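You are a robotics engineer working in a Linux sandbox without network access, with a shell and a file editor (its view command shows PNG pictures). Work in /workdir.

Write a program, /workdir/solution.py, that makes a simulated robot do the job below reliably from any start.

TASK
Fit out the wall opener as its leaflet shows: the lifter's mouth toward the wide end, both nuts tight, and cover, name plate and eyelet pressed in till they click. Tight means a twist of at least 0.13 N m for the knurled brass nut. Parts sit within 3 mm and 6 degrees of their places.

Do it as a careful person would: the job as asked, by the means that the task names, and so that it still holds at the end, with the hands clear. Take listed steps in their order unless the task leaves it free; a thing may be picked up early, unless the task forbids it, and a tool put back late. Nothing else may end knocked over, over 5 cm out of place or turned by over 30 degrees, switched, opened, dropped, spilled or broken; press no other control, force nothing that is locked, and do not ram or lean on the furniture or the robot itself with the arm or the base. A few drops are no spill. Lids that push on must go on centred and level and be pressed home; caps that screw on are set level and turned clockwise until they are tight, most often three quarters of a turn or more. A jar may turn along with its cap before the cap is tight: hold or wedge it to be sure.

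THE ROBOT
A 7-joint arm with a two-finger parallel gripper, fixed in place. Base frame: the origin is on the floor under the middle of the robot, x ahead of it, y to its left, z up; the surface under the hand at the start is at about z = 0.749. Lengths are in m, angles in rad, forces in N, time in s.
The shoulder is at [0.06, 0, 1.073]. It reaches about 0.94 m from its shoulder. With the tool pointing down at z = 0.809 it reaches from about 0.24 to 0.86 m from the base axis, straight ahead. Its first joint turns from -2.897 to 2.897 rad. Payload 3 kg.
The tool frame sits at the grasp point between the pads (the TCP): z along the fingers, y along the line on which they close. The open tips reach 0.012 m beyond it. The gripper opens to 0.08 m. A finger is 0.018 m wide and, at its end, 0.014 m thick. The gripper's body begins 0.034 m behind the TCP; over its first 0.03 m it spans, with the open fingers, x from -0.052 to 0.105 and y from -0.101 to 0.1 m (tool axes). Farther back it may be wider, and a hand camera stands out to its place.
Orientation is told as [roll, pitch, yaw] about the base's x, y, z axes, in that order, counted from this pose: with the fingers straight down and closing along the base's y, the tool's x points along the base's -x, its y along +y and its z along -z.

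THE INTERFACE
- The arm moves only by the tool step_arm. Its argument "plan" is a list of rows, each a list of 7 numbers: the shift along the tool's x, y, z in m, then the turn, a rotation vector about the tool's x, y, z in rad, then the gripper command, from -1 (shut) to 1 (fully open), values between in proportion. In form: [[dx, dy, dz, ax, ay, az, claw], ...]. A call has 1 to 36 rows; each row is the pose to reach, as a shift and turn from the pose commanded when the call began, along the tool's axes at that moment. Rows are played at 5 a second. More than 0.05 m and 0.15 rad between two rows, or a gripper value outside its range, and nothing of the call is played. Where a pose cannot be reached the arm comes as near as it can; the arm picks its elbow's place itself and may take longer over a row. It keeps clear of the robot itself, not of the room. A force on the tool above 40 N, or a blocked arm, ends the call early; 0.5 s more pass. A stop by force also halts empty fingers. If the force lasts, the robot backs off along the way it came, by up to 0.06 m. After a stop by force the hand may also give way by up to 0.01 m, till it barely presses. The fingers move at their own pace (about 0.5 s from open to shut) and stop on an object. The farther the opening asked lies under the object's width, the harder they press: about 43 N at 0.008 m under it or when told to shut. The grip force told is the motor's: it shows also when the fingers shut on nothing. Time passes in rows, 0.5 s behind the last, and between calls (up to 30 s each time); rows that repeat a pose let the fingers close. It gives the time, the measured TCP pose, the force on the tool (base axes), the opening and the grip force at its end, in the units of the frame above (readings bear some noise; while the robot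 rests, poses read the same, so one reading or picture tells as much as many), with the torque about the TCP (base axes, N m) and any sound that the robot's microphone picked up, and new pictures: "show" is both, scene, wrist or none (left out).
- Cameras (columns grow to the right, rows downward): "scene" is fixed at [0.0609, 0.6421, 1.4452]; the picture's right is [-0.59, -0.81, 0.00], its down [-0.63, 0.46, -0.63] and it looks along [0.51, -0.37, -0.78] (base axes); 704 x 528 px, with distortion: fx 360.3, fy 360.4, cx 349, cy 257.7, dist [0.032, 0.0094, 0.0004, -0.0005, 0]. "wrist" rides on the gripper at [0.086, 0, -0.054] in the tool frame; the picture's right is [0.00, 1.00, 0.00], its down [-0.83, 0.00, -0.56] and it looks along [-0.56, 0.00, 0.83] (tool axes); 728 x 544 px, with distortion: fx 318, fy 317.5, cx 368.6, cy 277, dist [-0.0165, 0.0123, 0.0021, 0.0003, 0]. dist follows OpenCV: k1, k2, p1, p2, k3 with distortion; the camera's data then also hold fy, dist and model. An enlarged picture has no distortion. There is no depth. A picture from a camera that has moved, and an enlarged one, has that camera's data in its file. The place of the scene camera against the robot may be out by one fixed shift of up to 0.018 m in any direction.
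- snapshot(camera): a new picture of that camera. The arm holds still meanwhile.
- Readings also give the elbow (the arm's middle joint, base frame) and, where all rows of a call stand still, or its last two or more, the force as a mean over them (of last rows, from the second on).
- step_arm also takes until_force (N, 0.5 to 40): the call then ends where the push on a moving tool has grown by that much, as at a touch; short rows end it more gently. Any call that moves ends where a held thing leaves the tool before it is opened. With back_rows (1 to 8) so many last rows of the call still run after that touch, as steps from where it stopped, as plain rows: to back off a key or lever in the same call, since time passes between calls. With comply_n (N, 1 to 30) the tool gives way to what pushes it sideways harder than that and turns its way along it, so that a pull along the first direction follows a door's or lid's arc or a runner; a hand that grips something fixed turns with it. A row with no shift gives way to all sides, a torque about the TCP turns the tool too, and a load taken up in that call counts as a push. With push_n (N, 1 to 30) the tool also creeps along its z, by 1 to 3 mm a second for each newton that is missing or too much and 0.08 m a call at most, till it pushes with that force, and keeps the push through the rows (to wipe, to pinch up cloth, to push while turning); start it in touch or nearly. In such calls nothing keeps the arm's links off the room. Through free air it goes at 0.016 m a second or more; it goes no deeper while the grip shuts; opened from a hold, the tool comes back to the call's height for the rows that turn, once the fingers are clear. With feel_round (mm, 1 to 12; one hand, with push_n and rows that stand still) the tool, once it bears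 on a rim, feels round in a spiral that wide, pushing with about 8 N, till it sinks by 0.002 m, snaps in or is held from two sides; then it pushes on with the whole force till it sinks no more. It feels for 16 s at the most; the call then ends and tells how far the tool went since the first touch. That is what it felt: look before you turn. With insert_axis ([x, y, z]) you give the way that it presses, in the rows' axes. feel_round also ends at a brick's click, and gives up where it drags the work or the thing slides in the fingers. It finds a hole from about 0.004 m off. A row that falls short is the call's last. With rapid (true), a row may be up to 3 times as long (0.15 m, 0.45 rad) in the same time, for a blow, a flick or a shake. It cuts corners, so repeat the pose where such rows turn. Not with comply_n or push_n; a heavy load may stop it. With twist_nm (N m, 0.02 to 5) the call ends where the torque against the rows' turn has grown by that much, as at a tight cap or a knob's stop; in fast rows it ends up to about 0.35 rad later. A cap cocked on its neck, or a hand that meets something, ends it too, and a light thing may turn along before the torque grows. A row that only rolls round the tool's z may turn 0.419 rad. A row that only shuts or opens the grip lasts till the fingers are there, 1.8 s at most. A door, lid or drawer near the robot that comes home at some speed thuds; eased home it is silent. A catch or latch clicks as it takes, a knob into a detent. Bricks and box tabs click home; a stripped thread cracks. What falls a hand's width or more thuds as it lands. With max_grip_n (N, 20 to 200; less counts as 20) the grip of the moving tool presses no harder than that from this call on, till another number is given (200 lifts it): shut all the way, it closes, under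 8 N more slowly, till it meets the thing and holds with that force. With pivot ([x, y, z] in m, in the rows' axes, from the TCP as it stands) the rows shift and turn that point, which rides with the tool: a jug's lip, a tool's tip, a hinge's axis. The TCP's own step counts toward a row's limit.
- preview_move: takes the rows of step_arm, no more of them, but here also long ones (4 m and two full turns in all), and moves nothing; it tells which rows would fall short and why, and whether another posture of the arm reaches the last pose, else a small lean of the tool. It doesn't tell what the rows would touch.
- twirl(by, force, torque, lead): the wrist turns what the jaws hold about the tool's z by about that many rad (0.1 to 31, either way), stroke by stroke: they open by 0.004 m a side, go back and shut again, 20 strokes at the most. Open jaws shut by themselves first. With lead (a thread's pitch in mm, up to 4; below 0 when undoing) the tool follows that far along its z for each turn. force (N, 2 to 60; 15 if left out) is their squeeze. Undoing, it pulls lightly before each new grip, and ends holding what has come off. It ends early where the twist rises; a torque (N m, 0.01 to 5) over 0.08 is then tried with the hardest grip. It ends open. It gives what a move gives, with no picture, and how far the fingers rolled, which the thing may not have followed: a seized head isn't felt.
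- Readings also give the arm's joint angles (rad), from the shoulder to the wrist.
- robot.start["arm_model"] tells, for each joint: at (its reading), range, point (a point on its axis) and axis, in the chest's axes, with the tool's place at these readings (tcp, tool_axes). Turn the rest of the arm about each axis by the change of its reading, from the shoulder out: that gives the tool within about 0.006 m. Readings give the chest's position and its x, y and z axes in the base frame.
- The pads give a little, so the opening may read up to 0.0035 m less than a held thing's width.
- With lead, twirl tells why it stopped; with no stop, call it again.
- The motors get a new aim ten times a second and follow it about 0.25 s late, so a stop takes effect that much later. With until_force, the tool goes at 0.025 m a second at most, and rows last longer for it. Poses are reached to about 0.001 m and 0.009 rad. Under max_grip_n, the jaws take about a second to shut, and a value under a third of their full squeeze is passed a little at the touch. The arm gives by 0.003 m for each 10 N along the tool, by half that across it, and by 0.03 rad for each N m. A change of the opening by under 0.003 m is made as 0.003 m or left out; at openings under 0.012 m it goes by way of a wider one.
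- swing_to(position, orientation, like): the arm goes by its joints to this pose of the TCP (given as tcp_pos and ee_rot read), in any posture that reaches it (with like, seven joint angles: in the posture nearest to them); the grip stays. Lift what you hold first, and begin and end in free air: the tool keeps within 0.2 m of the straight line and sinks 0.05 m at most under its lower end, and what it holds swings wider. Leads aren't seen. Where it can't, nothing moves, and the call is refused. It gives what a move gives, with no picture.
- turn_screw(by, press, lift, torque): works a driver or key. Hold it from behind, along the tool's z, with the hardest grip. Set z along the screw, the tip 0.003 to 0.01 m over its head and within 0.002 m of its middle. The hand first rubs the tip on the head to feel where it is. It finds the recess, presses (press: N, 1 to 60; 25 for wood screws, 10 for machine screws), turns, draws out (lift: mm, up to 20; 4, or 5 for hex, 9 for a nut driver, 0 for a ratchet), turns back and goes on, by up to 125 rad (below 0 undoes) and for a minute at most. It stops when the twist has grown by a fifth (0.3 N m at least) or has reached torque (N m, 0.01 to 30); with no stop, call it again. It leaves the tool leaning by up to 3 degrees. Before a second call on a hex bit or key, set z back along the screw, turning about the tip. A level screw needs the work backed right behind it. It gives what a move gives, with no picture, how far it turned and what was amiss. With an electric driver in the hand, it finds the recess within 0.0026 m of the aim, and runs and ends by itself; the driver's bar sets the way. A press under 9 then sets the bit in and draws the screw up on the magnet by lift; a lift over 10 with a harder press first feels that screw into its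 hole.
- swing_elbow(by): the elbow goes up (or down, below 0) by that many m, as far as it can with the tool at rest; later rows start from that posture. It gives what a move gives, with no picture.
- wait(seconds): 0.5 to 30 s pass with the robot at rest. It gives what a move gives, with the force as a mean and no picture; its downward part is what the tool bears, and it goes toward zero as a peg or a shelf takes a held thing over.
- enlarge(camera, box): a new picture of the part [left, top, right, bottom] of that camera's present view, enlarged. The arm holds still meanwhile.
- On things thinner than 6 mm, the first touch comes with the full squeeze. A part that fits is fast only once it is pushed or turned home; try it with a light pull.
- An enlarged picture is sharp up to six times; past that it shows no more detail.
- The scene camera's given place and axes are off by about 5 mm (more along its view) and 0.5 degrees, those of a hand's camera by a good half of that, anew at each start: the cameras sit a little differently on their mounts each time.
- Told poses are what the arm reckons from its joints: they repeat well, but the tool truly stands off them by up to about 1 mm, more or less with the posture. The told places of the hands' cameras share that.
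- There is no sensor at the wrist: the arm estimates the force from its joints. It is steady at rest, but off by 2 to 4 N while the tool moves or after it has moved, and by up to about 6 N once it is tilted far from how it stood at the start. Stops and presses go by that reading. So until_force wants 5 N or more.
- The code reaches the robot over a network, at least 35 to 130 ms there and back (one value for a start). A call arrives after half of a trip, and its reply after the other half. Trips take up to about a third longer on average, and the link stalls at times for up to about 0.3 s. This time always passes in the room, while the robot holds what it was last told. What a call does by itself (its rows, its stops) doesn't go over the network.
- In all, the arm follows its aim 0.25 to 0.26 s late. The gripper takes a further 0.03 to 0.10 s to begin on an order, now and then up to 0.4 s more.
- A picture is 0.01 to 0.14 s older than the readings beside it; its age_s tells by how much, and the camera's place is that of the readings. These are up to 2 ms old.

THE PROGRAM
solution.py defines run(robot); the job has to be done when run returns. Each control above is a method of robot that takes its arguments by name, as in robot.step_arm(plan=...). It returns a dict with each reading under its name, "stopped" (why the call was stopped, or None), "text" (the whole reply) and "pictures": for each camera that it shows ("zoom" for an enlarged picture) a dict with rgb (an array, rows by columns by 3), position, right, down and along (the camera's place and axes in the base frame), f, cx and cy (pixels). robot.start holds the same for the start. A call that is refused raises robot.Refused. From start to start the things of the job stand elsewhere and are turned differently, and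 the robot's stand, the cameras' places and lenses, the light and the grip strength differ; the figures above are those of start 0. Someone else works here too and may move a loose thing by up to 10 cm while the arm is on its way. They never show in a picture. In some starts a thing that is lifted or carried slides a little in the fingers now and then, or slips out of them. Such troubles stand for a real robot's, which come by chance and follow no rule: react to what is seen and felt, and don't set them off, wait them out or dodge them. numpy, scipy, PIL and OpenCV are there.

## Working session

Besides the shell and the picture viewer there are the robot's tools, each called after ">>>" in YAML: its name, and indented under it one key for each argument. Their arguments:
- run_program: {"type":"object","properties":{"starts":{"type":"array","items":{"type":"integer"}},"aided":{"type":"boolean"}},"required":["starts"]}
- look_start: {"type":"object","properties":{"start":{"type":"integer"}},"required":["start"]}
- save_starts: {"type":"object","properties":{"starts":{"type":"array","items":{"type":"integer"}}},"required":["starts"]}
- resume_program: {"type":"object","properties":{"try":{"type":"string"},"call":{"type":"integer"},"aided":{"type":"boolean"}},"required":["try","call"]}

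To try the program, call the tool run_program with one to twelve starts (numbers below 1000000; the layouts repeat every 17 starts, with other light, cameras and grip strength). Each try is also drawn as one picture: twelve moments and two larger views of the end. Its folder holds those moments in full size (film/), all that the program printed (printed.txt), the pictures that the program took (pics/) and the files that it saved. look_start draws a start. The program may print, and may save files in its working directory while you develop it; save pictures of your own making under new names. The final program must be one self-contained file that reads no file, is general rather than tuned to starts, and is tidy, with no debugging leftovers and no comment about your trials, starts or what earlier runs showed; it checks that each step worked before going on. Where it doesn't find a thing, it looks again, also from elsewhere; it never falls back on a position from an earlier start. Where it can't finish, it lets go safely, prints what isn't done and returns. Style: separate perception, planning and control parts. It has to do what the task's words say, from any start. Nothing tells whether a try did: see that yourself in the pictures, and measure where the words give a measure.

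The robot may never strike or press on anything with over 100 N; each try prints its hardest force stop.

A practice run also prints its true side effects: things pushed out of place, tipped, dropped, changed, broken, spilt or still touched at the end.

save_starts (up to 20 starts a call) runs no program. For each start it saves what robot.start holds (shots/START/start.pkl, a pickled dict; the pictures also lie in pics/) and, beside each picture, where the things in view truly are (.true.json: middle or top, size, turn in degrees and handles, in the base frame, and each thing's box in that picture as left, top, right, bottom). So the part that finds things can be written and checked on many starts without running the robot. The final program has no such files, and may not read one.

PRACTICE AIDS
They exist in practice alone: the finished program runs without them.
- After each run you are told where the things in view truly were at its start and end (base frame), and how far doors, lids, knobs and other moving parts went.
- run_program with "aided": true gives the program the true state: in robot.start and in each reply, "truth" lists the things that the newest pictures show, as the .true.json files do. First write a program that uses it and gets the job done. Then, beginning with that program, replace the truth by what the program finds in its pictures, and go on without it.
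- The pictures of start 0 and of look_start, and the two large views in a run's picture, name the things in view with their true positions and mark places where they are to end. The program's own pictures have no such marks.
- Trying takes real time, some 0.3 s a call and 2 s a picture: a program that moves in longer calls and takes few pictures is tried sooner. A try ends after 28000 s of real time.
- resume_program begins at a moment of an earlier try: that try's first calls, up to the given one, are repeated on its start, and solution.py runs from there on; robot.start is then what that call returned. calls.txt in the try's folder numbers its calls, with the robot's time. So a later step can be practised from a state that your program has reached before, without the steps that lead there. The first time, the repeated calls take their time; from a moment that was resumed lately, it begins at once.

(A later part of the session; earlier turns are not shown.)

```bash
cd /workdir && cat src/c_view.py src/d_scan.py src/e_stereo.py src/f_parts.py src/g_eyes.py src/h_bench.py
```

```text
# ======================================================================================
# Perception: pictures and model fitting
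# ======================================================================================

def told_pose(picture):
    """The camera's pose as the robot tells it, with z along its view."""
    pose = np.eye(4)
    axes = np.c_[picture["right"], picture["down"], picture["along"]]
    pose[:3, :3], pose[:3, 3] = Rotation.from_matrix(axes).as_matrix(), picture["position"]
    return pose


class View:
    """A picture with its camera's pose, and the (shape, pose) pairs known to stand in the way."""

    def __init__(self, picture, pose, blockers=()):
        self.rgb = np.ascontiguousarray(picture["rgb"])
        self.focal = np.array([picture["f"], picture.get("fy", picture["f"])])
        self.centre = np.array([picture["cx"], picture["cy"]])
        self.distortion = picture.get("dist")
        self.pose = pose
        self.blockers = list(blockers)
        self.smooth = cv2.GaussianBlur(self.rgb.astype(np.float32), (0, 0), 0.8)
        self.field = functools.cache(lambda sigma: edge_field(self.rgb, sigma))

    def pixels(self, local):
        """Pixels of points given in the camera's frame."""
        xy = local[..., :2] / np.maximum(local[..., 2:], 1e-3)
        if self.distortion is not None:
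            k1, k2, p1, p2, k3 = self.distortion
            x, y = np.clip(xy[..., 0], -2.5, 2.5), np.clip(xy[..., 1], -2.5, 2.5)
            r = x * x + y * y
            gain = 1 + r * (k1 + r * (k2 + r * k3))
            xy = np.stack([x * gain + 2 * p1 * x * y + p2 * (r + 2 * x * x),
                           y * gain + 2 * p2 * x * y + p1 * (r + 2 * y * y)], -1)
        return self.centre + self.focal * xy

    def project(self, points):
        return self.pixels(apply(inverse(self.pose), points))

    def inside(self, pixels, border=2):
        size = np.array(self.rgb.shape[1::-1])
        return ((pixels >= border) & (pixels < size - 1 - border)).all(-1)

    def blocked(self, points):
        eye = self.pose[:3, 3]
        hidden = np.zeros(len(points), bool)
        for shape, pose in self.blockers:
            back = inverse(pose)
            hidden |= shape.hides(apply(back, points), apply(back, eye), 0.6 * MM)
        return hidden

    def edges(self, shape, local):
        """The visible edge rows of a shape whose pose in the camera's frame is `local`,
        with their pixels, their normals in the picture and the size of a pixel there."""
        rows = shape.edges(inverse(local)[:3, 3])
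        points = apply(local, rows[:, :3])
        pixels = self.pixels(points)
        ahead = self.pixels(apply(local, rows[:, :3] + 0.1 * MM * rows[:, 3:6])) - pixels
        keep = self.inside(pixels) & ~self.blocked(apply(self.pose, points))
        keep &= np.linalg.norm(ahead, axis=1) > 0.025 * MM * self.focal[0] / points[:, 2]
        normals = unit(np.c_[-ahead[:, 1], ahead[:, 0]])
        return rows[keep], pixels[keep], normals[keep], points[keep, 2] / self.focal[0]


def sample(image, pixels):
    grid = np.asarray(pixels, np.float32)
    return cv2.remap(image, grid[..., 0], grid[..., 1], cv2.INTER_LINEAR,
                     borderMode=cv2.BORDER_REPLICATE)


def edge_field(image, sigma, knee=0.035):
    """Per pixel, the doubled direction of the colour edge there, with a length from 0 to 1."""
    levels = cv2.GaussianBlur(np.log(image.astype(np.float32) + 20), (0, 0), sigma)
    gx = cv2.Sobel(levels, cv2.CV_32F, 1, 0, scale=sigma / 8)
    gy = cv2.Sobel(levels, cv2.CV_32F, 0, 1, scale=sigma / 8)
    xx, yy, xy = (gx * gx).mean(2), (gy * gy).mean(2), (gx * gy).mean(2)
    return np.dstack([xx - yy, 2 * xy]) / (xx + yy + knee ** 2)[..., None]


def doubled(normals):
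    return np.c_[normals[:, 0] ** 2 - normals[:, 1] ** 2, 2 * normals[:, 0] * normals[:, 1]]


def find_edges(view, pixels, normals, polarity, reach):
    """The offset in pixels of the best edge along each normal, and whether there is one."""
    offsets = np.arange(-reach - 1, reach + 2)
    lines = pixels[:, None] + normals[:, None] * offsets[:, None]
    across = np.c_[normals[:, 1], -normals[:, 0]][:, None]
    profile = np.mean([sample(view.smooth, lines + k * across) for k in range(-2, 3)], 0)
    slope = (profile[:, 2:] - profile[:, :-2]) / 2
    strength = np.linalg.norm(slope, axis=2) * (polarity[:, None] * slope.sum(2) >= 0)
    peak = (strength[:, 1:-1] >= strength[:, :-2]) & (strength[:, 1:-1] > strength[:, 2:])
    merit = strength[:, 1:-1] * peak * np.exp(-(offsets[2:-2] / reach) ** 2)
    best = merit.argmax(1) + 1
    before, top, after = (strength[np.arange(len(best)), best + k] for k in (-1, 0, 1))
    fraction = np.clip(0.5 * (before - after) / np.minimum(before - 2 * top + after, -1e-6), -1, 1)
    return best - reach + fraction, (merit.max(1) > 0) & (top > 1.5 + 0.01 * profile.mean((1, 2)))


def fit_edges(views, shape, local_pose, spread, reaches):
    """Fit parameters so that the shape's edges lie on those of the pictures.

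    local_pose(parameters, view) is the shape's pose in that camera's frame; the parameters
    are expected within `spread` of zero. Returns them and the share of edges that agree."""
    spread = np.asarray(spread, float)
    free = np.diag(spread)[spread > 0]
    scaled, support = np.zeros(len(free)), 0.0
    for reach in reaches:
        matches, expected = [], 0
        for view in views:
            rows, pixels, normals, size = view.edges(shape, local_pose(scaled @ free, view))
            if len(rows):
                span = max(2, round(reach / np.median(size)))
                offset, found = find_edges(view, pixels, normals, rows[:, 6], span)
                target = (pixels * normals).sum(1) + offset
                matches.append((view, rows[found, :3], normals[found], target[found], size[found]))
                expected += len(rows)
        if sum(len(match[1]) for match in matches) < 8:
            return scaled @ free, 0.0

        def misses(values):
            return np.concatenate([
                ((view.pixels(apply(local_pose(values @ free, view), points)) * normals).sum(1)
                 - target) * size for view, points, normals, target, size in matches])

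        noise = np.hypot(0.08 * MM, 0.25 * np.concatenate([match[4] for match in matches]))
        miss = misses(scaled)
        slopes = np.array([(misses(scaled + 0.01 * step) - miss) / 0.01
                           for step in np.eye(len(free))]).T
        change = np.zeros(len(free))
        for width in np.array([1, 0.6, 0.4, 0.3, 0.25, 0.25]) * reach:
            weight = 0.25 / noise ** 2 / (1 + ((miss + slopes @ change) / width) ** 2) ** 2
            weighted = slopes.T * weight
            change = -np.linalg.solve(weighted @ slopes + np.eye(len(free)),
                                      weighted @ miss + scaled)
        scaled = scaled + change
        support = (np.abs(miss + slopes @ change) < 2.5 * noise).sum() / expected
    return scaled @ free, support


FINE_REACHES = np.array([1.2, 0.8, 0.5, 0.4, 0.35]) * MM


def fit_pose(views, shape, pose, spread, reaches=FINE_REACHES):
    """Refine a pose; `spread` tells how freely it may shift and turn along its own axes."""
    twist, support = fit_edges(views, shape, lambda t, v: inverse(v.pose) @ pose @ twist_pose(t),
                               spread, reaches)
    return pose @ twist_pose(twist), support


def search_pose(view, shape, poses, shifts, grain):
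    """Of all the poses, each moved by all the shifts, the one whose edges match best."""
    back = inverse(view.pose)
    depth = apply(back, poses[0][:3, 3])[2]
    field = view.field(round(max(0.8, 0.5 * grain * view.focal[0] / depth), 1))
    moves = np.float32(shifts @ back[:3, :3].T)
    best = (-1.0, poses[0])
    for pose in poses:
        rows, pixels, normals, _ = view.edges(shape, back @ pose)
        if len(rows) < 8:
            continue
        some = slice(None, None, max(1, len(rows) // 120))
        points = np.float32(apply(back @ pose, rows[some, :3]))
        depths = points[:, 2] + moves[:, 2:]
        maps = [np.float32(pixels[some, k] - view.focal[k] * points[:, k] / points[:, 2])
                + np.float32(view.focal[k]) * (points[:, k] + moves[:, k, None]) / depths for k in (0, 1)]
        found = cv2.remap(field, *maps, cv2.INTER_LINEAR, borderMode=cv2.BORDER_CONSTANT)
        scores = found.reshape(len(moves), -1) @ np.float32(doubled(normals[some]).ravel()) / len(points)
        if scores.max() > best[0]:
            best = (scores.max(), shifted(pose, shifts[scores.argmax()]))
    return best[1], best[0]


def shift_grid(axes, spans, grain):
    """All shifts along the given axes, up to their spans, in steps of the grain."""
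    steps = [np.arange(-round(span / grain), round(span / grain) + 1) * grain for span in spans]
    return np.array(list(itertools.product(*steps))) @ np.array(axes, float)


def top_view(view, plane, extent, grain):
    """The picture laid out on a plane: rows run along the plane's y, columns along its x."""
    xs, ys = np.arange(extent[0], extent[1], grain), np.arange(extent[2], extent[3], grain)
    points = apply(plane, np.dstack([*np.meshgrid(xs, ys), np.zeros((len(ys), len(xs)))]))
    pixels = view.project(points)
    return sample(view.rgb, pixels), view.inside(pixels), points


def scan(view, outline, plane, extent, grain, yaws):
    """The pose at which a level outline, given as edge rows, matches best on a plane."""
    image, seen, points = top_view(view, plane, extent, grain)
    field = edge_field(image, 1.0) * cv2.erode(seen.astype(np.uint8), np.ones((5, 5)))[..., None]
    half = int(np.linalg.norm(outline[:, :2], axis=1).max() / grain) + 2
    matches = []
    for yaw in yaws:
        turn = pose_of(yaw=yaw)[:2, :2]
        cells = np.round(outline[:, :2] @ turn.T / grain).astype(int) + half
        kernel = np.zeros((2 * half + 1, 2 * half + 1, 2), np.float32)
        np.add.at(kernel, (cells[:, 1], cells[:, 0]), -doubled(outline[:, 3:5] @ turn.T) / len(outline))
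        score = sum(cv2.filter2D(field[..., k], -1, kernel[..., k], borderType=cv2.BORDER_CONSTANT)
                    for k in (0, 1))
        matches.append((score.max(), pose_of(points.reshape(-1, 3)[score.argmax()], yaw_of(plane) + yaw)))
    return max(matches, key=lambda match: match[0])[1]


def standing_points(views, table, grain=1.2 * MM, span=0.4):
    """Points of things that stand on the table, from overhead pictures taken side by side."""
    eye = views[0].pose[:3, 3]
    plane, height = pose_of((*eye[:2], table)), eye[2] - table
    layers = []
    for view in views:
        image, seen, points = top_view(view, plane, (-span, span, -span, span), grain)
        blocked = view.blocked(points[::8, ::8].reshape(-1, 3)).reshape(seen[::8, ::8].shape)
        blocked = cv2.dilate(blocked.astype(np.uint8), np.ones((3, 3)))
        seen &= cv2.resize(blocked, seen.shape[::-1], interpolation=cv2.INTER_NEAREST) == 0
        levels = np.log(image.astype(np.float32) + 20)
        detail = cv2.GaussianBlur(levels, (0, 0), 0.8) - cv2.GaussianBlur(levels, (0, 0), 4)
        layers.append(np.dstack([detail, seen.astype(np.float32)]))
    baselines = [(view.pose[:2, 3] - eye[:2]) / grain for view in views[1:]]
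    step = 1 / np.linalg.norm(baselines[0])
    parallaxes = np.arange(-0.8, 1.5, step)
    costs = []
    for parallax in parallaxes:
        cost = 0
        for layer, baseline in zip(layers[1:], baselines):
            other = cv2.warpAffine(layer, np.c_[np.eye(2), baseline * parallax], seen.shape[::-1])
            cost = cost + np.where(other[..., 3] > 0.99,
                                   cv2.transform(cv2.absdiff(other, layers[0]), np.array([[1., 1, 1, 0]])), 1)
        costs.append(cv2.blur(cost, (7, 7)))
    costs = np.array(costs)
    best = np.clip(costs.argmin(0), 1, len(costs) - 2)
    before, least, after = (np.take_along_axis(costs, best[None] + k, 0)[0] for k in (-1, 0, 1))
    rival = np.where(np.abs(np.arange(len(costs))[:, None, None] - best) > 3, costs, np.inf).min(0)
    contrast = np.abs(layers[0][..., :3]).sum(2)
    sure = (least < 0.6 * rival) & (least < 1.2 * cv2.blur(contrast, (7, 7))) & (contrast > 0.1)
    sure &= (layers[0][..., 3] > 0) & (least <= np.minimum(before, after))
    fraction = 0.5 * (before - after) / np.maximum(np.maximum(before, after) - least, 1e-6)
    parallax = (parallaxes[best] + step * fraction)[sure]
    found = points[sure] + (eye - points[sure]) * (parallax / (1 + parallax))[:, None]
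    found = found[found[:, 2] > table + 12 * MM]
    neighbours = cKDTree(found).query_ball_point(found, 8 * MM, return_length=True)
    return found[neighbours >= 20]


# ======================================================================================
# Perception: finding the parts
# ======================================================================================

LIKELY = 0.36


@dataclass(eq=False)
class Sighting:
    kind: Kind
    pose: np.ndarray
    score: float


def tints(rgb, bench):
    """Lightness, redness and blueness against the bench's colour, all as log ratios."""
    ratio = np.log(rgb.astype(np.float32) + 8) - np.log(bench + 8).astype(np.float32)
    return ratio - ratio[..., 1:2] * np.float32([1, 0, 1])


def likeness(kind, rgb, bench):
    """How much each colour is that of a kind of part, from 0 to 1."""
    mean, spread = np.float32(kind.colour)[:, [1, 0, 2]]
    return 1 / (1 + (((tints(rgb, bench) - mean) / spread) ** 2).sum(-1) ** 2 / 9)


def bench_colour(view, plaque):
    """The colour of the bench top, from a band around the jig."""
    band = np.vstack([rim(JIG_OUTLINE + np.sign(JIG_OUTLINE) * width, -PLAQUE_HEIGHT / MM, 0, 5)[:, :3]
                      for width in (12, 20, 28)])
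    points = apply(plaque, band)
    pixels = view.project(points)
    seen = view.inside(pixels) & ~view.blocked(points)
    return np.median(sample(view.smooth, pixels[seen][None])[0], 0) if seen.sum() > 40 else None


def ground_height(plaque, point):
    """The height of what a part at this point stands on: the plaque, its jig or the bench."""
    x, y, _ = apply(inverse(plaque), point) / MM
    for outline, height in ((PLAQUE_OUTLINE, PLAQUE_HEIGHT), (JIG_OUTLINE, JIG_HEIGHT)):
        if cv2.pointPolygonTest(np.float32(outline), (x, y), False) > 0:
            return plaque[2, 3] - PLAQUE_HEIGHT + height
    return plaque[2, 3] - PLAQUE_HEIGHT


def colour_spots(kind, image, bench, grain, count):
    """Cells of a top view at the middle of patches with the colour and the size of a part."""
    inner = kind.radius / grain + 0.5
    outer = inner + 6 * MM / grain
    steps = np.arange(-int(outer), int(outer) + 1)
    distance = np.hypot(*np.meshgrid(steps, steps))
    disc, ring = distance <= inner, (distance > inner + 2) & (distance <= outer)
    kernel = (disc - ring * disc.sum() / ring.sum()) * grain ** 2 / kind.area
    response = cv2.filter2D(likeness(kind, image, bench), -1, np.float32(kernel))
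    spots = []
    while len(spots) < count and response.max() > 0.2:
        row, column = np.unravel_index(response.argmax(), response.shape)
        spots.append((row, column))
        cv2.circle(response, (int(column), int(row)), int(inner), 0.0, -1)
    return spots


def colour_match(view, kind, pose, bench):
    """How well what is in sight of a part's outline is filled with its colour, from 0 to 1."""
    corners = apply(pose, kind.corners)
    corners = corners[~view.blocked(corners)]
    if len(corners) < 3:
        return 0.0
    outline = cv2.convexHull(np.int32(view.project(corners).round()))
    mask = cv2.fillConvexPoly(np.zeros(view.rgb.shape[:2], np.uint8), outline, 1) > 0
    return min(1.0, likeness(kind, view.smooth[mask], bench).mean() / 0.55) if mask.any() else 0.0


def match_part(view, kind, place, span, grain, bench):
    """The best pose of a part that stands within the span of a place."""
    yaws = [0.0] if kind.is_round else np.linspace(0, 2 * np.pi, 72, endpoint=False)
    poses = [pose_of(place, yaw) for yaw in yaws]
    pose, agreement = search_pose(view, kind.shape, poses, shift_grid(np.eye(3)[:2], [span] * 2, grain), grain)
    spread = [3 * MM, 3 * MM, 0, 0, 0, 0 if kind.is_round else 0.1]
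    fits = [fit_pose([view], kind.shape, pose @ pose_of(yaw=yaw), spread, np.r_[2 * grain, grain, FINE_REACHES])
            for yaw in ([0.0] if kind.is_round else [0.0, np.pi])]
    pose, support = max(fits, key=lambda fit: fit[1])
    return Sighting(kind, pose, np.sqrt(max(agreement, 0) * support) * colour_match(view, kind, pose, bench))


def overlap(a, b):
    return flat_distance(a.pose, b.pose) < 0.75 * (a.kind.inner_radius + b.kind.inner_radius)


def in_full_view(view, sighting):
    corners = apply(sighting.pose, sighting.kind.corners)
    return view.inside(view.project(corners), 30).all() and not view.blocked(corners).any()


def find_parts(view, plaque, kinds, bench, grain=1.5 * MM):
    """Sightings of these kinds of parts around the plaque, the best first."""
    plane = raised(plaque, 10 * MM - PLAQUE_HEIGHT)
    image, seen, points = top_view(view, plane, (-0.38, 0.3, -0.4, 0.16), grain)
    image[~seen] = bench
    eye, sightings = view.pose[:3, 3], []
    for kind in kinds:
        for cell in colour_spots(kind, image, bench, grain, 5):
            spot = points[cell]
            if view.blocked(spot[None])[0]:
                continue
            ground = ground_height(plaque, spot)
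            place = spot + (eye - spot) * (ground + 0.6 * kind.height - spot[2]) / (eye[2] - spot[2])
            sightings.append(match_part(view, kind, (*place[:2], ground), 0.4 * kind.radius, grain, bench))
    kept = []
    for sighting in sorted(sightings, key=lambda sighting: -sighting.score):
        if sighting.score > LIKELY and not any(overlap(sighting, other) for other in kept):
            kept.append(sighting)
    return kept


def find_seated(view, seat, plaque, bench):
    """The best pose of a part that is somewhere between the mouth of its seat and home."""
    kind, grain = seat.kind, 0.7 * MM
    view.blockers.append((SLAB, raised(plaque, min(seat.mouth, 0))))
    poses = [seat.pose(plaque, height) for height in np.arange(seat.home, seat.mouth + 2 * MM, grain)]
    pose, agreement = search_pose(view, kind.shape, poses, shift_grid(np.eye(3)[:2], [grain] * 2, grain), grain)
    spread = [0.2 * MM, 0.2 * MM, 2 * MM, 0.03, 0.03, 0 if kind.is_round else 0.01]
    pose, support = fit_pose([view], kind.shape, pose, spread)
    log('seated', (twist_of(inverse(seat.pose(plaque, seat.home)) @ pose) * 1e3).round(1), round(agreement, 2), round(support, 2), round(colour_match(view, kind, pose, bench), 2))  #DEV
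    return Sighting(kind, pose, np.sqrt(max(agreement, 0) * support) * colour_match(view, kind, pose, bench))


def find_held(view, kind, hand, expected):
    """The pose of a part between the fingers, where it may have slid from the expected pose."""
    level = pose_of(hand[:3, 3], yaw_of(hand))

    def fit(pose, spread, reaches):
        def moved(twist):
            return level @ twist_pose(twist) @ inverse(level) @ pose

        twist, support = fit_edges([view], kind.shape, lambda t, v: inverse(v.pose) @ moved(t), spread, reaches)
        return moved(twist), support

    spin = 0 if kind.is_round else 0.01
    firm = fit(expected, [2 * MM, 1 * MM, 0.2 * MM, 0, 0, spin], np.r_[3 * MM, 2 * MM, FINE_REACHES])
    tilted = [level @ pose_of(pitch=pitch) @ inverse(level) @ expected for pitch in np.arange(-24, 25, 6) * DEG]
    guess, _ = search_pose(view, kind.shape, tilted, shift_grid(level[:3, [0, 2]].T, [9 * MM] * 2, 0.7 * MM), 0.7 * MM)
    slid = fit(guess, [2 * MM, 1 * MM, 2 * MM, 0, 0.1, spin], np.r_[1.5 * MM, FINE_REACHES])
    for name, (pose, support) in (('firm', firm), ('slid', slid)):  #DEV
        log('held', name, (twist_of(inverse(level) @ pose @ inverse(expected) @ level) * 1e3).round(1), round(support, 2))  #DEV
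    keep('held', kind=kind.name, expected=expected, firm=firm, slid=slid)  #DEV
    return slid if slid[1] > firm[1] + 0.08 else firm


class Eyes:
    """Takes pictures with the hand camera, whose place on the hand it checks against the fingers."""

    def __init__(self, robot, arm):
        self.robot, self.arm = robot, arm
        self.lens = robot.start["pictures"]["wrist"]
        self.told_mount = self.mount = inverse(arm.pose) @ told_pose(self.lens)
        self.mount_support = 0.0

    def view(self, picture, blockers):
        hand = self.arm.pose
        view = View(picture, hand @ self.mount, [(finger_shape(self.arm.gap), hand), *blockers])
        view.hand = hand
        return view

    def snapshot(self, blockers=()):
        return self.view(self.robot.snapshot(camera="wrist")["pictures"]["wrist"], blockers)

    def enlarged(self, points):
        """An enlarged picture that takes in these points."""
        whole = View(self.lens, self.arm.pose @ self.mount)
        size = np.array(whole.rgb.shape[1::-1])
        pixels = np.clip(whole.project(points), 0, size)
        half = size / 2 * np.clip((np.ptp(pixels, axis=0) / size).max(), 1 / 6, 1)
        middle = np.clip((pixels.min(0) + pixels.max(0)) / 2, half, size - half)
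        box = np.r_[middle - half, middle + half].round().astype(int).tolist()
        return self.robot.enlarge(camera="wrist", box=box)["pictures"]["zoom"]

    def zoom(self, centre, radius, blockers=()):
        around = radius * np.vstack([np.eye(3), -np.eye(3)]) @ (self.arm.pose @ self.mount)[:3, :3].T
        return self.view(self.enlarged(centre + around[[0, 1, 3, 4]]), blockers)

    def calibrate(self):
        """Find the camera's place on the hand from a picture of the open fingers."""
        marks = FINGER_MARKS.rims[:, :3]
        picture = self.enlarged(apply(self.arm.pose, np.vstack([marks * 1.25, marks * 0.8])))
        view = View(picture, self.told_mount)
        shifts = shift_grid(np.eye(3), [7 * MM] * 3, 0.7 * MM)
        fingers, _ = search_pose(view, FINGER_MARKS, [np.eye(4)], shifts, 0.7 * MM)
        fingers, support = fit_pose([view], FINGER_MARKS, fingers, [2 * MM] * 3 + [0] * 3)
        log('mount', (fingers[:3, 3] * 1e3).round(1), round(support, 2))  #DEV
        if support > max(self.mount_support, 0.4):
            self.mount, self.mount_support = inverse(fingers) @ self.told_mount, support


class Bench:
    """What is known of the workplace: the plaque, the parts and whatever else stands about."""

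    SURE = 0.55

    def __init__(self, scene):
        """Begin with the plaque's rough pose, from the scene camera's picture."""
        view = View(scene, told_pose(scene))
        self.plaque = scan(view, PLAQUE.rims, pose_of((0, 0, 0.77)), (-0.1, 1.0, -0.95, 0.95), 3 * MM,
                           np.arange(0, 360, 4) * DEG)
        self.colour = None
        self.standing = np.empty((0, 3))
        self.loose = []
        self.seated = []

    def table(self):
        return self.plaque[2, 3] - PLAQUE_HEIGHT

    def fitted(self):
        """The (shape, pose) pairs of the parts that are on the plaque."""
        return [(seat.kind.shape, seat.pose(self.plaque, seat.home)) for seat in self.seated]

    def measure_plaque(self, views):
        """Find the plaque's pose from overhead views; tells whether it was found."""
        middle = min(views, key=lambda view: flat_distance(view.pose, self.plaque))
        poses = [self.plaque @ pose_of(yaw=yaw) for yaw in np.arange(-6, 7) * DEG]
        pose, _ = search_pose(middle, PLAQUE, poses, shift_grid(np.eye(3)[:2], [0.04] * 2, 2 * MM), 2 * MM)
        pose, support = fit_pose(views, PLAQUE, pose, [5 * MM] * 3 + [0, 0, 0.03],
                                 np.array([6, 4, 3, 2, 1.5, 1.2, 1]) * MM)
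        log('plaque', pose[:3, 3].round(4), round(yaw_of(pose) / DEG, 2), round(support, 2))  #DEV
        if support > 0.3:
            self.plaque = pose
        return support > 0.3

    def follow_plaque(self, view):
        """Measure the plaque again from close by, as it has some play in its jig."""
        pose, support = fit_pose([view], PLAQUE, self.plaque, [1.5 * MM, 1.5 * MM, 0.3 * MM, 0, 0, 0.005],
                                 np.r_[3 * MM, 2 * MM, FINE_REACHES])
        log('follow', (twist_of(inverse(self.plaque) @ pose) * 1e3).round(2), round(support, 2))  #DEV
        if support > 0.3:
            self.plaque = pose
        return support > 0.3

    def note_parts(self, view):
        """Bring the loose parts up to date with an overhead view; returns those seen in it."""
        colour = bench_colour(view, self.plaque)
        self.colour = self.colour if colour is None else colour
        kinds = dict.fromkeys(seat.kind for seat in LEAFLET if seat not in self.seated)
        seen = [sighting for sighting in find_parts(view, self.plaque, kinds, self.colour)
                if all(flat_distance(sighting.pose, pose) > 12 * MM for _, pose in self.fitted())]
        log('seen', [(s.kind.name, s.pose[:3, 3].round(3).tolist(), round(float(s.score), 2)) for s in seen])  #DEV
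        self.loose = seen + [old for old in self.loose if not in_full_view(view, old)
                             and not any(overlap(old, new) for new in seen)]
        return seen

    def confirm(self, view, sighting, span):
        """The part as a close view shows it near an earlier sighting, or None if it is not there."""
        rivals = [kind for kind in KINDS if kind.colour == sighting.kind.colour]
        found = [match_part(view, kind, sighting.pose[:3, 3], span, 0.8 * MM, self.colour) for kind in rivals]
        log('confirm', [(s.kind.name, s.pose[:3, 3].round(4).tolist(), round(yaw_of(s.pose) / DEG, 1), round(float(s.score), 2)) for s in found])  #DEV
        best = max(found, key=lambda other: other.score)
        keep('confirm', kind=best.kind.name, pose=best.pose, score=best.score, plaque=self.plaque)  #DEV
        self.loose = [other for other in self.loose if other is not sighting]
        if best.score < self.SURE * 0.8:
            return None
        self.loose = [best] + [other for other in self.loose if not overlap(other, best)]
        return best if best.kind is sighting.kind else None

    def find_at(self, view, seat):
        """The pose of the part in a seat, as a close view shows it, or None if the seat is empty."""
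        view.blockers.append((seat.kind.shape, seat.pose(self.plaque, seat.home)))
        self.follow_plaque(view)
        view.blockers.pop()
        sighting = find_seated(view, seat, self.plaque, self.colour)
        keep('seated', seat=seat.name, pose=sighting.pose, score=sighting.score, plaque=self.plaque)  #DEV
        return sighting.pose if sighting.score > LIKELY else None

    def height(self, pose):
        """How high a pose is over the plaque's top."""
        return pose[2, 3] - self.plaque[2, 3]

    def is_home(self, seat, pose):
        return self.height(pose) < seat.home + 1.8 * MM and tilt_of(pose) < 4 * DEG

    def note_standing(self, points, sightings):
        """Keep the points that belong neither to the jig and its plaque nor to a part."""
        local = apply(inverse(self.plaque), points)
        known = (np.abs(local[:, :2]) < (np.abs(JIG_OUTLINE).max(0) + 12) * MM).all(1)
        for sighting in sightings:
            known |= np.linalg.norm(points[:, :2] - sighting.pose[:2, 3], axis=1) < sighting.kind.radius + 10 * MM
        self.standing = points[~known | (points[:, 2] > self.table() + 60 * MM)]

    def terrain(self, without=None):
        """The height map, leaving out the part that is to be moved."""
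        things = [(shape, pose, 1 * MM) for shape, pose in self.fitted()]
        things += [(other.kind.shape, other.pose, 2 * MM) for other in self.loose
                   if other is not without and other.pose[2, 3] < self.table() + 5 * MM]
        return Terrain(self.plaque, self.standing, things)
```

```bash
cd /workdir && cat src/m_kinematics.py src/n_terrain.py src/o_planner.py src/p_arm.py
```

```text
# ======================================================================================
# Planning
# ======================================================================================

# Hand poses have their origin at the TCP, z up along the fingers and the camera on the -x side.
TOOL_IN_HAND = np.diag([-1.0, 1.0, -1.0, 1.0])


class Kinematics:
    """The arm's geometry, from the model that the robot gives of itself."""

    JOINT_MARGIN = 0.1

    def __init__(self, start):
        model = start["arm_model"]
        chest = np.eye(4)
        chest[:3, :3], chest[:3, 3] = np.transpose(start["chest axes"]), start["chest position"]
        self.angles = np.array(model["at"])
        self.limits = np.array(model["range"])
        self.points = apply(chest, model["point"])
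        self.axes = unit(np.array(model["axis"]) @ chest[:3, :3].T)
        tool = np.eye(4)
        tool[:3, :3] = Rotation.from_matrix(np.transpose(model["tool_axes"])).as_matrix()
        tool[:3, 3] = model["tcp"]
        self.hand = chest @ tool @ TOOL_IN_HAND
        self.shoulder, elbow, wrist = self.points[[1, 3, 5]]
        self.length = np.linalg.norm(elbow - self.shoulder) + np.linalg.norm(wrist - elbow)
        x, y, self.wrist_height = apply(inverse(self.hand), wrist)
        self.wrist_offset = np.hypot(x, y)

    def azimuth(self, pose):
        return np.arctan2(*(pose[:3, 3] - self.shoulder)[1::-1])

    def winding(self, pose):
        """The hand's yaw against the arm's direction, within the last joint's one turn."""
        middle = -self.limits[6].mean()
        return middle + wrap(yaw_of(pose) - self.azimuth(pose) - middle)

    def wrist(self, pose):
        """The place of the wrist joint, which stands off the hand's axis toward the shoulder."""
        on_axis = apply(pose, (0, 0, self.wrist_height))
        back = self.shoulder - on_axis
        return on_axis + self.wrist_offset * unit(back - (back @ pose[:3, 2]) * pose[:3, 2])

    def slack(self, pose):
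        """How far the arm is from being fully stretched at a hand pose."""
        return self.length - np.linalg.norm(self.wrist(pose) - self.shoulder)

    def forward(self, angles):
        """The hand's pose and the Jacobian at these joint angles."""
        motion, points, axes = np.eye(4), [], []
        for point, axis, turn in zip(self.points, self.axes, angles - self.angles):
            points.append(apply(motion, point))
            axes.append(motion[:3, :3] @ axis)
            joint = np.eye(4)
            joint[:3, :3] = cv2.Rodrigues(axis * turn)[0]
            joint[:3, 3] = point - joint[:3, :3] @ point
            motion = motion @ joint
        pose = motion @ self.hand
        return pose, np.c_[np.cross(axes, pose[:3, 3] - np.array(points)), axes].T

    def solve(self, pose, angles, fixed):
        """Joint angles for a hand pose, from a guess in which one joint stays as it is, or None."""
        angles, moving = np.array(angles, float), np.arange(7) != fixed
        for _ in range(30):
            reached, jacobian = self.forward(angles)
            error = np.r_[pose[:3, 3] - reached[:3, 3],
                          cv2.Rodrigues(pose[:3, :3] @ reached[:3, :3].T)[0].ravel()]
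            if np.abs(error).max() < 1e-3:
                return angles
            slopes = jacobian[:, moving]
            step = np.linalg.solve(slopes.T @ slopes + 1e-4 * np.eye(6), slopes.T @ error)
            angles[moving] += step / max(1, np.abs(step).max() / 0.5)
        return None

    def posture(self, pose, swivel=False):
        """Elbow-up joint angles for a hand pose, well inside their ranges, or None. With `swivel`
        the elbow may lean aside where the last joint alone cannot turn the hand far enough."""
        low, high = (self.limits + [self.JOINT_MARGIN, -self.JOINT_MARGIN]).T
        angles = self.solve(pose, [self.azimuth(pose), 0.5, 0, 1.7, 0, 0.9, -self.winding(pose)], 2)
        if angles is not None:
            angles[6] = (low[6] + high[6]) / 2 + wrap(angles[6] - (low[6] + high[6]) / 2)
            if swivel and not low[6] < angles[6] < high[6]:
                angles[6] = np.clip(angles[6], low[6], high[6])
                angles = self.solve(pose, angles, 6)
        return angles if angles is not None and (low <= angles).all() and (angles <= high).all() else None

    def turn(self, start, last_joint, goal):
        """The change of yaw from start to goal, the way round that the last joint allows."""
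        turn = wrap(yaw_of(goal) - yaw_of(start))
        if abs(turn) < 0.3:
            return turn
        posture = self.posture(goal, swivel=True)
        wound = last_joint - (-self.winding(goal) if posture is None else posture[6])
        return turn + 2 * np.pi * round((wound + self.azimuth(goal) - self.azimuth(start) - turn) / (2 * np.pi))


def path(start, goal, turn, step, turn_step=0.13):
    """Poses on the straight way to the goal, with the yaw changing by `turn` on the way."""
    yaw = yaw_of(start)
    lean = pose_of(yaw=-yaw)[:3, :3] @ start[:3, :3]
    change = Rotation.from_matrix(lean.T @ pose_of(yaw=-yaw - turn)[:3, :3] @ goal[:3, :3]).as_rotvec()
    shift = goal[:3, 3] - start[:3, 3]
    count = int(np.ceil(max(1, np.linalg.norm(shift) / step, (abs(turn) + np.linalg.norm(change)) / turn_step)))
    poses = []
    for share in np.arange(1, count + 1) / count:
        pose = pose_of(start[:3, 3] + share * shift, yaw + share * turn)
        pose[:3, :3] = pose[:3, :3] @ lean @ Rotation.from_rotvec(share * change).as_matrix()
        poses.append(pose)
    return poses


def box_points(xs, ys, zs, spacing):
    """Points all over the faces of a box, in mm."""
    steps = [np.linspace(low, high, int(np.ceil(abs(high - low) / spacing)) + 1) for low, high in (xs, ys, zs)]
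    points = np.array(list(itertools.product(*steps)))
    return points[np.isin(points[:, 0], xs) | np.isin(points[:, 1], ys) | np.isin(points[:, 2], zs)]


TIP_LENGTH, TIP_HALF_WIDTH = 12.2 * MM, 9 * MM
HAND_BOXES = [((-21, 21), (-103, 103), (35, 60)), ((-26, 26), (-104, 104), (60, 85)),
              ((-32, 32), (-107, 107), (85, 130)), ((29, 53), (-17, 17), (47, 85)),
              ((-102, -74), (-14, 14), (52, 87)), ((-111, -30), (-14, 14), (61, 104)),
              ((-46, 46), (-46, 46), (115, 240)), ((-37, 37), (-95, -46), (115, 152))]


@functools.cache
def hand_points(opening, room):
    """Points on the hand at an opening, with some room around the fingers and more around the rest."""
    inner, extra = opening / MM / 2, room / MM
    boxes = [((-wide - extra, wide + extra), (side * inner, side * (inner + thick + extra)), heights, spacing)
             for side in (-1, 1) for wide, thick, heights, spacing in (
                 (9, 14, (-12.2, 6), 2), (10, 21, (6, 15), 5), (11, 28, (15, 35), 5))]
    grown = (2 + 4 * extra) * np.array([-1, 1])
    boxes += [(*(np.array(box) + grown), 9) for box in HAND_BOXES]
    points = np.vstack([box_points(*box) for box in boxes])
    return points[(points[:, 2] > -12) | (np.abs(points[:, 0]) <= 9)] * MM


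class Terrain:
    """A map of how high things stand around the plaque, each grown by its uncertainty."""

    GRAIN, SPAN = 0.5 * MM, 0.6

    def __init__(self, plaque, standing, things):
        """`standing` are points on unknown things; `things` are (shape, pose, margin)."""
        self.origin = plaque[:2, 3] - self.SPAN
        self.table = plaque[2, 3] - PLAQUE_HEIGHT
        self.heights = np.full([round(2 * self.SPAN / self.GRAIN)] * 2, self.table, np.float32)
        for outline, height in ((JIG_OUTLINE, JIG_HEIGHT), (PLAQUE_OUTLINE, PLAQUE_HEIGHT)):
            cells = self.cells(apply(plaque, at_height(outline, 0) * MM))
            cv2.fillPoly(self.heights, [cells], self.table + height)
            cv2.polylines(self.heights, [cells], True, self.table + height, round(2 * MM / self.GRAIN))
        unknown = np.zeros_like(self.heights)
        for point in standing[standing[:, 2].argsort()]:
            cv2.circle(unknown, self.cells(point).tolist(), round(3 * MM / self.GRAIN), point[2] + 3 * MM, -1)
        np.maximum(self.heights, unknown, out=self.heights)
        for shape, pose, margin in [(PLAQUE, plaque, 1.5 * MM), *things]:
            for solid in shape.solids:
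                self.add(solid, pose, margin)

    def cells(self, points):
        return np.clip(np.round((points[..., :2] - self.origin) / self.GRAIN), 0,
                       len(self.heights) - 1).astype(np.int32)

    def add(self, solid, pose, margin):
        corners = apply(pose, solid.corners)
        (x0, y0), (x1, y1) = self.cells(np.array([corners.min(0) - margin, corners.max(0) + margin]))
        places = self.origin + self.GRAIN * np.dstack(np.meshgrid(np.arange(x0, x1 + 1), np.arange(y0, y1 + 1)))
        planes = solid.planes @ inverse(pose)
        rise = np.where(np.abs(planes[:, 2]) < 1e-6, 1e-6, planes[:, 2])
        levels = -(places @ planes[:, :2].T + planes[:, 3]) / rise
        top, bottom = levels[..., rise > 0].min(2), levels[..., rise < 0].max(2)
        disc = cv2.getStructuringElement(cv2.MORPH_ELLIPSE, [2 * round(margin / self.GRAIN) + 1] * 2)
        patch = self.heights[y0:y1 + 1, x0:x1 + 1]
        np.maximum(patch, cv2.dilate(np.float32(np.where(top > bottom, top, 0)), disc), out=patch)

    def spare(self, points):
        """How far these points could all sink before one meets something; below 0 if one does."""
        cells = self.cells(points)
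        return (points[:, 2] - self.heights[cells[:, 1], cells[:, 0]]).min()


@dataclass(frozen=True)
class Grip:
    """How the fingers take a part: the width between them and the height of their tips over its
    underside; the hand's yaw and the TCP's place on the part; how unwelcome this grip is; how much
    wider the fingers open; and the range of leans in which it is fit to seat the part."""
    width: float
    tips: float
    yaw: float = 0.0
    x: float = 0.0
    y: float = 0.0
    cost: float = 0.0
    play: float = 11 * MM
    leans: tuple = (-16 * DEG, 45 * DEG)

    def hand(self, lean):
        """The hand's pose in the part's frame, leaning about the line on which the fingers close."""
        height = self.tips + TIP_LENGTH * np.cos(lean) + TIP_HALF_WIDTH * abs(np.sin(lean))
        return pose_of((self.x, self.y, height), self.yaw, lean)

    @property
    def opening(self):
        return self.width + self.play


def with_narrow(*grips):
    """The grips, and each again with the fingers barely open, for cramped places."""
    return [*grips, *(replace(grip, play=5 * MM, cost=grip.cost + 1.5) for grip in grips)]


NO_SEATING = (np.inf, -np.inf)
GRIPS = {
    MAGNET: with_narrow(Grip(25 * MM, 5.8 * MM, leans=(-10 * DEG, 10 * DEG)),
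                        Grip(25 * MM, 2.5 * MM, cost=-0.1, leans=NO_SEATING)),
    COVER: with_narrow(Grip(39.8 * MM, 7.5 * MM)),
    PLATE: with_narrow(*[Grip(26 * MM, 7.5 * MM, yaw, y=y * MM, cost=(y / 9) ** 2)
                         for yaw in (-np.pi / 2, np.pi / 2) for y in (0, -9, 9, -16, 16)],
                       *[Grip(60 * MM, 7.5 * MM, yaw, x=x * MM, cost=0.8 + abs(x - 3) / 4)
                         for yaw in (0, np.pi) for x in (3, -2, 9)]),
    EYELET: with_narrow(Grip(24 * MM, 9.5 * MM)),
    LIFTER: with_narrow(*[Grip(40 * MM, 7.5 * MM, yaw, x=x * MM, cost=abs(x - 2) / 4)
                          for yaw in (0, np.pi) for x in (2, -5, 9)],
                        *[Grip(26 * MM, 7 * MM, yaw, y=y * MM, cost=3 + abs(y) / 9, leans=NO_SEATING)
                          for yaw in (-np.pi / 2, np.pi / 2) for y in (0, -8, 8)]),
    NUT: with_narrow(Grip(20.6 * MM, 7.5 * MM)),
}
LEANS = np.array([0, 8, -8, 15, -15, 22, -22, 29, -29, 36, 43]) * DEG
STROKE_OPENING = 27 * MM


@dataclass
class Transfer:
    """Hand poses that take a part and that hold it at its goal."""
    grip: Grip
    pick: np.ndarray
    place: np.ndarray
    cost: float


@dataclass
class Stroke:
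    """A clockwise turn of the hand about a nut, from the hand pose `start`."""
    start: np.ndarray
    angle: float
    cost: float


class Planner:
    """Chooses grips and routes that the arm can reach and that keep the hand off everything."""

    LEAST_SLACK, EASY_SLACK = 5 * MM, 35 * MM
    REGRIP_COST = 2.5
    HEADROOM = 12 * MM
    WRIST = 0.07 * unit(box_points((-1, 1), (-1, 1), (-1, 1), 0.4))

    def __init__(self, kinematics, terrain):
        self.kinematics, self.terrain = kinematics, terrain

    def spare(self, pose, opening, room=0.0):
        hand = apply(pose, hand_points(round(opening, 3), room))
        return self.terrain.spare(np.vstack([hand, self.kinematics.wrist(pose) + self.WRIST]))

    def cost(self, pose, opening):
        """How unwelcome a hand pose is; infinite if it is out of reach or meets something."""
        slack = self.kinematics.slack(pose)
        if slack < self.LEAST_SLACK:
            return np.inf
        strain = max(0.0, self.EASY_SLACK - slack) / 0.01
        for room, cramp in ((0.0, np.inf), (1.2 * MM, 4.0), (3 * MM, 1.0)):
            if self.spare(pose, opening, room) < 0:
                return strain + cramp
        return strain

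    def holds(self, kind, pose, grip, lean):
        """The (cost, hand pose) pairs that can hold a part at a pose."""
        yaws = np.arange(0, 360, 6) * DEG if kind.is_round else [0.0]
        hands = [pose @ pose_of(yaw=yaw) @ grip.hand(lean) for yaw in yaws]
        costs = [self.cost(hand, grip.opening) for hand in hands]
        return [(cost, hand) for cost, hand in zip(costs, hands) if np.isfinite(cost)]

    def holder(self, kind, pose):
        """A function of grip and lean that lists the holds of a part at a pose."""
        return functools.cache(functools.partial(self.holds, kind, pose))

    def seater(self, seat, plaque):
        """A function of grip and lean that lists the holds from which a part can be seated."""
        goal = seat.pose(plaque, seat.mouth if seat.kind is MAGNET else seat.home)
        strokes = functools.cache(functools.partial(self.strokes, goal))

        @functools.cache
        def places(grip, lean):
            if not grip.leans[0] <= lean <= grip.leans[1]:
                return []
            if seat.kind is NUT:
                return [(stroke.cost, stroke.start) for stroke in strokes(lean)]
            return self.holds(seat.kind, goal, grip, lean)

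        return places

    def transfer(self, kind, picks, places):
        """The best grip and lean with a hold among the picks and one among the places."""
        winding, posture = self.kinematics.winding, self.kinematics.posture
        ways = [(grip.cost + abs(lean) / (12 * DEG), grip, lean) for grip in GRIPS[kind] for lean in LEANS]
        best = Transfer(None, None, None, np.inf)
        for awkward, grip, lean in sorted(ways, key=lambda way: way[0]):
            if awkward >= best.cost or not picks(grip, lean):
                continue
            options = [(cost + self.strain(pick), pick) for cost, pick in
                       sorted(picks(grip, lean), key=lambda hold: hold[0] + 0.1 * abs(winding(hold[1]) - 1))[:12]]
            cost1, pick = min(options, key=lambda option: option[0])
            ranked = sorted(((awkward + cost1 + cost2 + 0.2 * abs(winding(pick) - winding(place)), place)
                             for cost2, place in places(grip, lean)), key=lambda option: option[0])
            for cost, place in ranked:
                if cost < best.cost and posture(place) is not None:
                    best = Transfer(grip, pick, place, cost)
        return best

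    def strain(self, pose):
        """What it costs the arm to take up a hand pose: more with the elbow aside."""
        if self.kinematics.posture(pose) is not None:
            return 0.0
        return np.inf if self.kinematics.posture(pose, swivel=True) is None else 1.5

    def free_spots(self, kind, plaque, near, count):
        """Poses on the bench in front of the jig where a part fits, at the nearest few places."""
        ground = box_points((-1, 1), (-1, 1), (0, 0), 0.1)
        ground = ground[np.linalg.norm(ground, axis=1) <= 1] * (np.abs(kind.corners).max(0) + 14 * MM)
        places = [plaque @ pose_of((x, y, -PLAQUE_HEIGHT)) for x in np.arange(-0.12, 0.11, 0.03)
                  for y in (-0.135, -0.17, -0.205)]
        yaws = [0.0] if kind.is_round else np.arange(0, 360, 45) * DEG
        free = [[place @ pose_of(yaw=yaw) for yaw in yaws
                 if self.terrain.spare(apply(place @ pose_of(yaw=yaw), ground)) > -MM]
                for place in sorted(places, key=lambda place: flat_distance(place, near))]
        return sum([poses for poses in free if poses][:count], [])

    def next_transfer(self, seat, plaque, source):
        """How to take a part to its seat or, where that is far harder, to a spot for a new grip.
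        Tells whether the transfer ends at the seat; it has no grip if there is no way at all."""
        kind = seat.kind
        picks, seatings = self.holder(kind, source), self.seater(seat, plaque)
        best = direct = self.transfer(kind, picks, seatings)
        least = direct.cost - self.REGRIP_COST
        for spot in self.free_spots(kind, plaque, source, 4) if least > 0 else []:
            there = self.holder(kind, spot)
            onward = self.transfer(kind, there, seatings).cost
            if onward < least:
                first = self.transfer(kind, picks, there)
                if first.cost + onward < least:
                    best, least = first, first.cost + onward - 0.3
        return best, best is direct

    def strokes(self, nut, lean, step=2 * DEG):
        """The strokes by which the open hand can turn about a nut at this pose."""
        hand = GRIPS[NUT][0].hand(lean)
        low, high = self.kinematics.limits[6]
        yaws = self.kinematics.azimuth(nut) - np.arange(low + 0.2, high - 0.2, step)
        poses = [pose_of(nut[:3, 3], yaw) @ hand for yaw in yaws]
        slacks = [self.kinematics.slack(pose) for pose in poses]
        free = [slack > 2 * self.LEAST_SLACK and self.spare(pose, STROKE_OPENING) >= 0
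                for pose, slack in zip(poses, slacks)]

        def cramped(k):
            posture = self.kinematics.posture(poses[k])
            return posture is None or abs(posture[6] + self.kinematics.winding(poses[k])) > np.pi / 2

        strokes = []
        for run in [list(run) for is_free, run in itertools.groupby(range(len(poses)), free.__getitem__) if is_free]:
            for _ in range(2):
                run = list(itertools.dropwhile(cramped, run))[::-1]
            run = run[:round(70 * DEG / step) + 1]
            if len(run) * step > 16 * DEG:
                angle = (len(run) - 1) * step
                strain = max(0.0, self.EASY_SLACK - min(slacks[k] for k in run)) / 0.02
                strokes.append(Stroke(poses[run[0]], angle, max(0.0, 180 * DEG / angle - 3) + strain))
        return strokes

    def free_turn(self, hand, nut):
        """How far the hand can turn clockwise about a nut and then open."""
        poses = {angle: turned_about(nut, -angle, hand) for angle in np.arange(0, 72, 4) * DEG}
        return max([0.0] + [angle for angle, pose in poses.items() if self.allows(pose, STROKE_OPENING)])

    def allows(self, hand, opening):
        return np.isfinite(self.cost(hand, opening)) and self.kinematics.posture(hand) is not None

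    def easiest(self, hands, opening):
        """Of (cost, hand pose) pairs, the pose that is the easiest to take up, or None."""
        ranked = sorted(((cost + self.cost(hand, opening) + 0.1 * abs(self.kinematics.winding(hand) - 1), hand)
                         for cost, hand in hands), key=lambda option: option[0])
        return next((hand for _, hand in ranked if self.allows(hand, opening)), None)

    def fingertips_on(self, seat, plaque):
        """The hand pose with the shut fingers' tips on top of a seated part, or None."""
        top = seat.pose(plaque, max(seat.home + seat.kind.height, 2 * MM))
        top = top @ pose_of((5 * MM if seat.kind is LIFTER else 0, 0, 0))
        return self.easiest([(abs(lean) / (12 * DEG), top @ pose_of(yaw=yaw, pitch=lean)
                              @ pose_of((-np.sign(lean) * TIP_HALF_WIDTH, 0, TIP_LENGTH)))
                             for yaw in np.arange(0, 360, 15) * DEG for lean in LEANS], 0.0)

    def parking(self, kind, plaque, hand, held, opening):
        """A hand pose near `hand` that stands the held part on the bench, or None."""
        yaws = np.arange(0, 360, 20) * DEG if kind.is_round else [0.0]
        hands = [spot @ pose_of(yaw=yaw) @ inverse(held)
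                 for spot in self.free_spots(kind, plaque, hand, 4) for yaw in yaws]
        return self.easiest([(abs(self.kinematics.winding(other) - self.kinematics.winding(hand)), other)
                             for other in hands], opening)

    def best_stroke(self, nut):
        options = [(stroke.cost + abs(lean) / (12 * DEG), stroke)
                   for lean in LEANS for stroke in self.strokes(nut, lean)]
        return min(options, key=lambda option: option[0])[1] if options else None

    def route(self, start, goal, turn, opening, load):
        """Poses from above the start to above the goal, as low as is clear for the hand and for
        `load`, points in the hand's frame."""
        level = max(start[2, 3], goal[2, 3])
        start, goal = raised(start, level - start[2, 3]), raised(goal, level - goal[2, 3])
        ways = [[(start, goal, turn)]]
        for share in (0.0, 0.3, 0.7, 1.0):
            place = start[:3, 3] + share * (goal[:3, 3] - start[:3, 3])
            before, after = (shifted(pose, place - pose[:3, 3]) for pose in (start, goal))
            ways.append([(start, before, 0.0), (before, after, turn), (after, goal, 0.0)])
        options = []
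        for legs in ways:
            poses = [start] + [pose for leg in legs for pose in path(*leg, 8 * MM, 0.06)]
            spare = min(min(self.spare(pose, opening, 1.2 * MM), self.terrain.spare(apply(pose, load)))
                        for pose in poses)
            lift = max(0.0, self.HEADROOM - spare)
            short = max(0.0, 3 * MM - min(self.kinematics.slack(raised(pose, lift)) for pose in poses))
            rows = [start] + [pose for leg in legs for pose in [*path(*leg, 0.025), leg[1]]]
            options.append((lift + 20 * short + 0.1 * MM * len(poses), [raised(pose, lift) for pose in rows]))
        return min(options, key=lambda option: option[0])[1]


# ======================================================================================
# Control
# ======================================================================================

class Setback(Exception):
    """A step did not work as planned, and may be tried again."""


class Arm:
    """Moves the hand through poses in the base frame and keeps its latest reading."""

    MOST_ROWS = 36

    def __init__(self, robot):
        self.robot = robot
        self.kinematics = Kinematics(robot.start)
        self.clicks = 0
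        self.note(robot.start)
        self.aim, self.opening = self.pose, self.gap

    def note(self, reading):
        roll, pitch, yaw = reading["ee_rot"]
        self.pose = pose_of(reading["tcp_pos"], yaw, pitch, roll)
        self.last_joint = reading["joint angles"][6]
        self.gap, self.squeeze = reading["finger_gap"], reading["grip_force"]
        self.clicks += any(sound in str(reading.get("heard")) for sound in ("snap", "click"))
        self.stopped = reading.get("stopped") or next((key for key in reading if "out of reach" in key), "")

    def play(self, poses, openings=None, **options):
        """Go through the poses; tells whether the last one was reached without a stop."""
        openings = openings or [self.opening] * len(poses)
        rows = list(zip(poses, np.clip(2 * np.array(openings) / FULL_OPENING - 1, -1, 1).tolist()))
        self.opening = openings[-1]
        for first in range(0, len(rows), self.MOST_ROWS):
            batch = rows[first:first + self.MOST_ROWS]
            origin = inverse(self.aim @ TOOL_IN_HAND)
            plan = [[*twist_of(origin @ pose @ TOOL_IN_HAND).tolist(), claw] for pose, claw in batch]
            try:
                self.note(self.robot.step_arm(plan=plan, **options))
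            except self.robot.Refused as refusal:
                raise Setback(f"a move was refused: {refusal}") from refusal
            self.aim = self.pose if self.stopped else batch[-1][0]
            if self.stopped:
                return False
        return True

    def turn_to(self, goal):
        return self.kinematics.turn(self.pose, self.last_joint, goal)

    def move(self, goal, step=0.03):
        """Go straight to a pose through free air, making up for half of the arm's present miss."""
        self.aim = self.aim @ twist_pose(twist_of(inverse(self.aim) @ self.pose) / 2)
        return self.play(path(self.aim, goal, self.turn_to(goal), step) + [goal])

    def rise(self, height, step=0.02, **options):
        """Go straight up, or down if the height is below zero."""
        start, goal = self.aim, raised(self.aim, height)
        reached = self.play(path(start, goal, 0.0, step) + [goal], **options)
        if not reached:
            self.aim = raised(start, self.pose[2, 3] - start[2, 3])
        return reached

    def push(self, depth, force):
        """Go down by the depth at most; tells whether something pushed back with this force."""
        return not self.rise(-depth, 2 * MM, until_force=force)

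    def feel_round(self, force):
        """Bear down and feel round for a hole; tells whether one was felt."""
        down = -(self.aim @ TOOL_IN_HAND)[2, :3]
        self.play([self.aim] * 3, push_n=force, feel_round=3, insert_axis=down.tolist())
        self.aim = self.pose
        return "sank" in self.stopped

    def turn_about(self, axis, angle, **options):
        """Turn clockwise about a nut's axis and sink with its thread; returns how far it turned."""
        start = self.aim
        angles = np.linspace(0, angle, int(angle / 0.14) + 2)[1:]
        self.play([raised(turned_about(axis, -turn, start), -NUT_PITCH * turn / (2 * np.pi))
                   for turn in angles], **options)
        return wrap(yaw_of(start) - yaw_of(self.aim))

    def regrip(self, goal, axis, opening):
        """Open, turn back about a nut's axis to the goal and shut again."""
        angle = wrap(yaw_of(goal) - yaw_of(self.aim))
        back = [turned_about(axis, -turn, goal) for turn in np.linspace(angle, 0, int(abs(angle) / 0.14) + 2)]
        return self.play([self.aim] + back + [goal] * 2, [opening] * (len(back) + 1) + [0.0] * 2)

    def relax(self):
        """Stop bearing down on what is under the hand."""
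        if self.pose[2, 3] - self.aim[2, 3] > 1 * MM:
            self.rise(self.pose[2, 3] - self.aim[2, 3])

    def set_opening(self, opening):
        self.play([self.aim] * 2, [opening] * 2)

    def swing(self, goal):
        """Go by the joints to a pose in free air, ending with the elbow up."""
        posture = self.kinematics.posture(goal, swivel=True)
        if posture is None:
            return False
        try:
            self.note(self.robot.swing_to(
                position=goal[:3, 3].tolist(), like=posture.tolist(),
                orientation=Rotation.from_matrix(goal[:3, :3]).as_euler("xyz").tolist()))
        except self.robot.Refused:
            return False
        self.aim = self.pose if self.stopped else goal
        return not self.stopped
```

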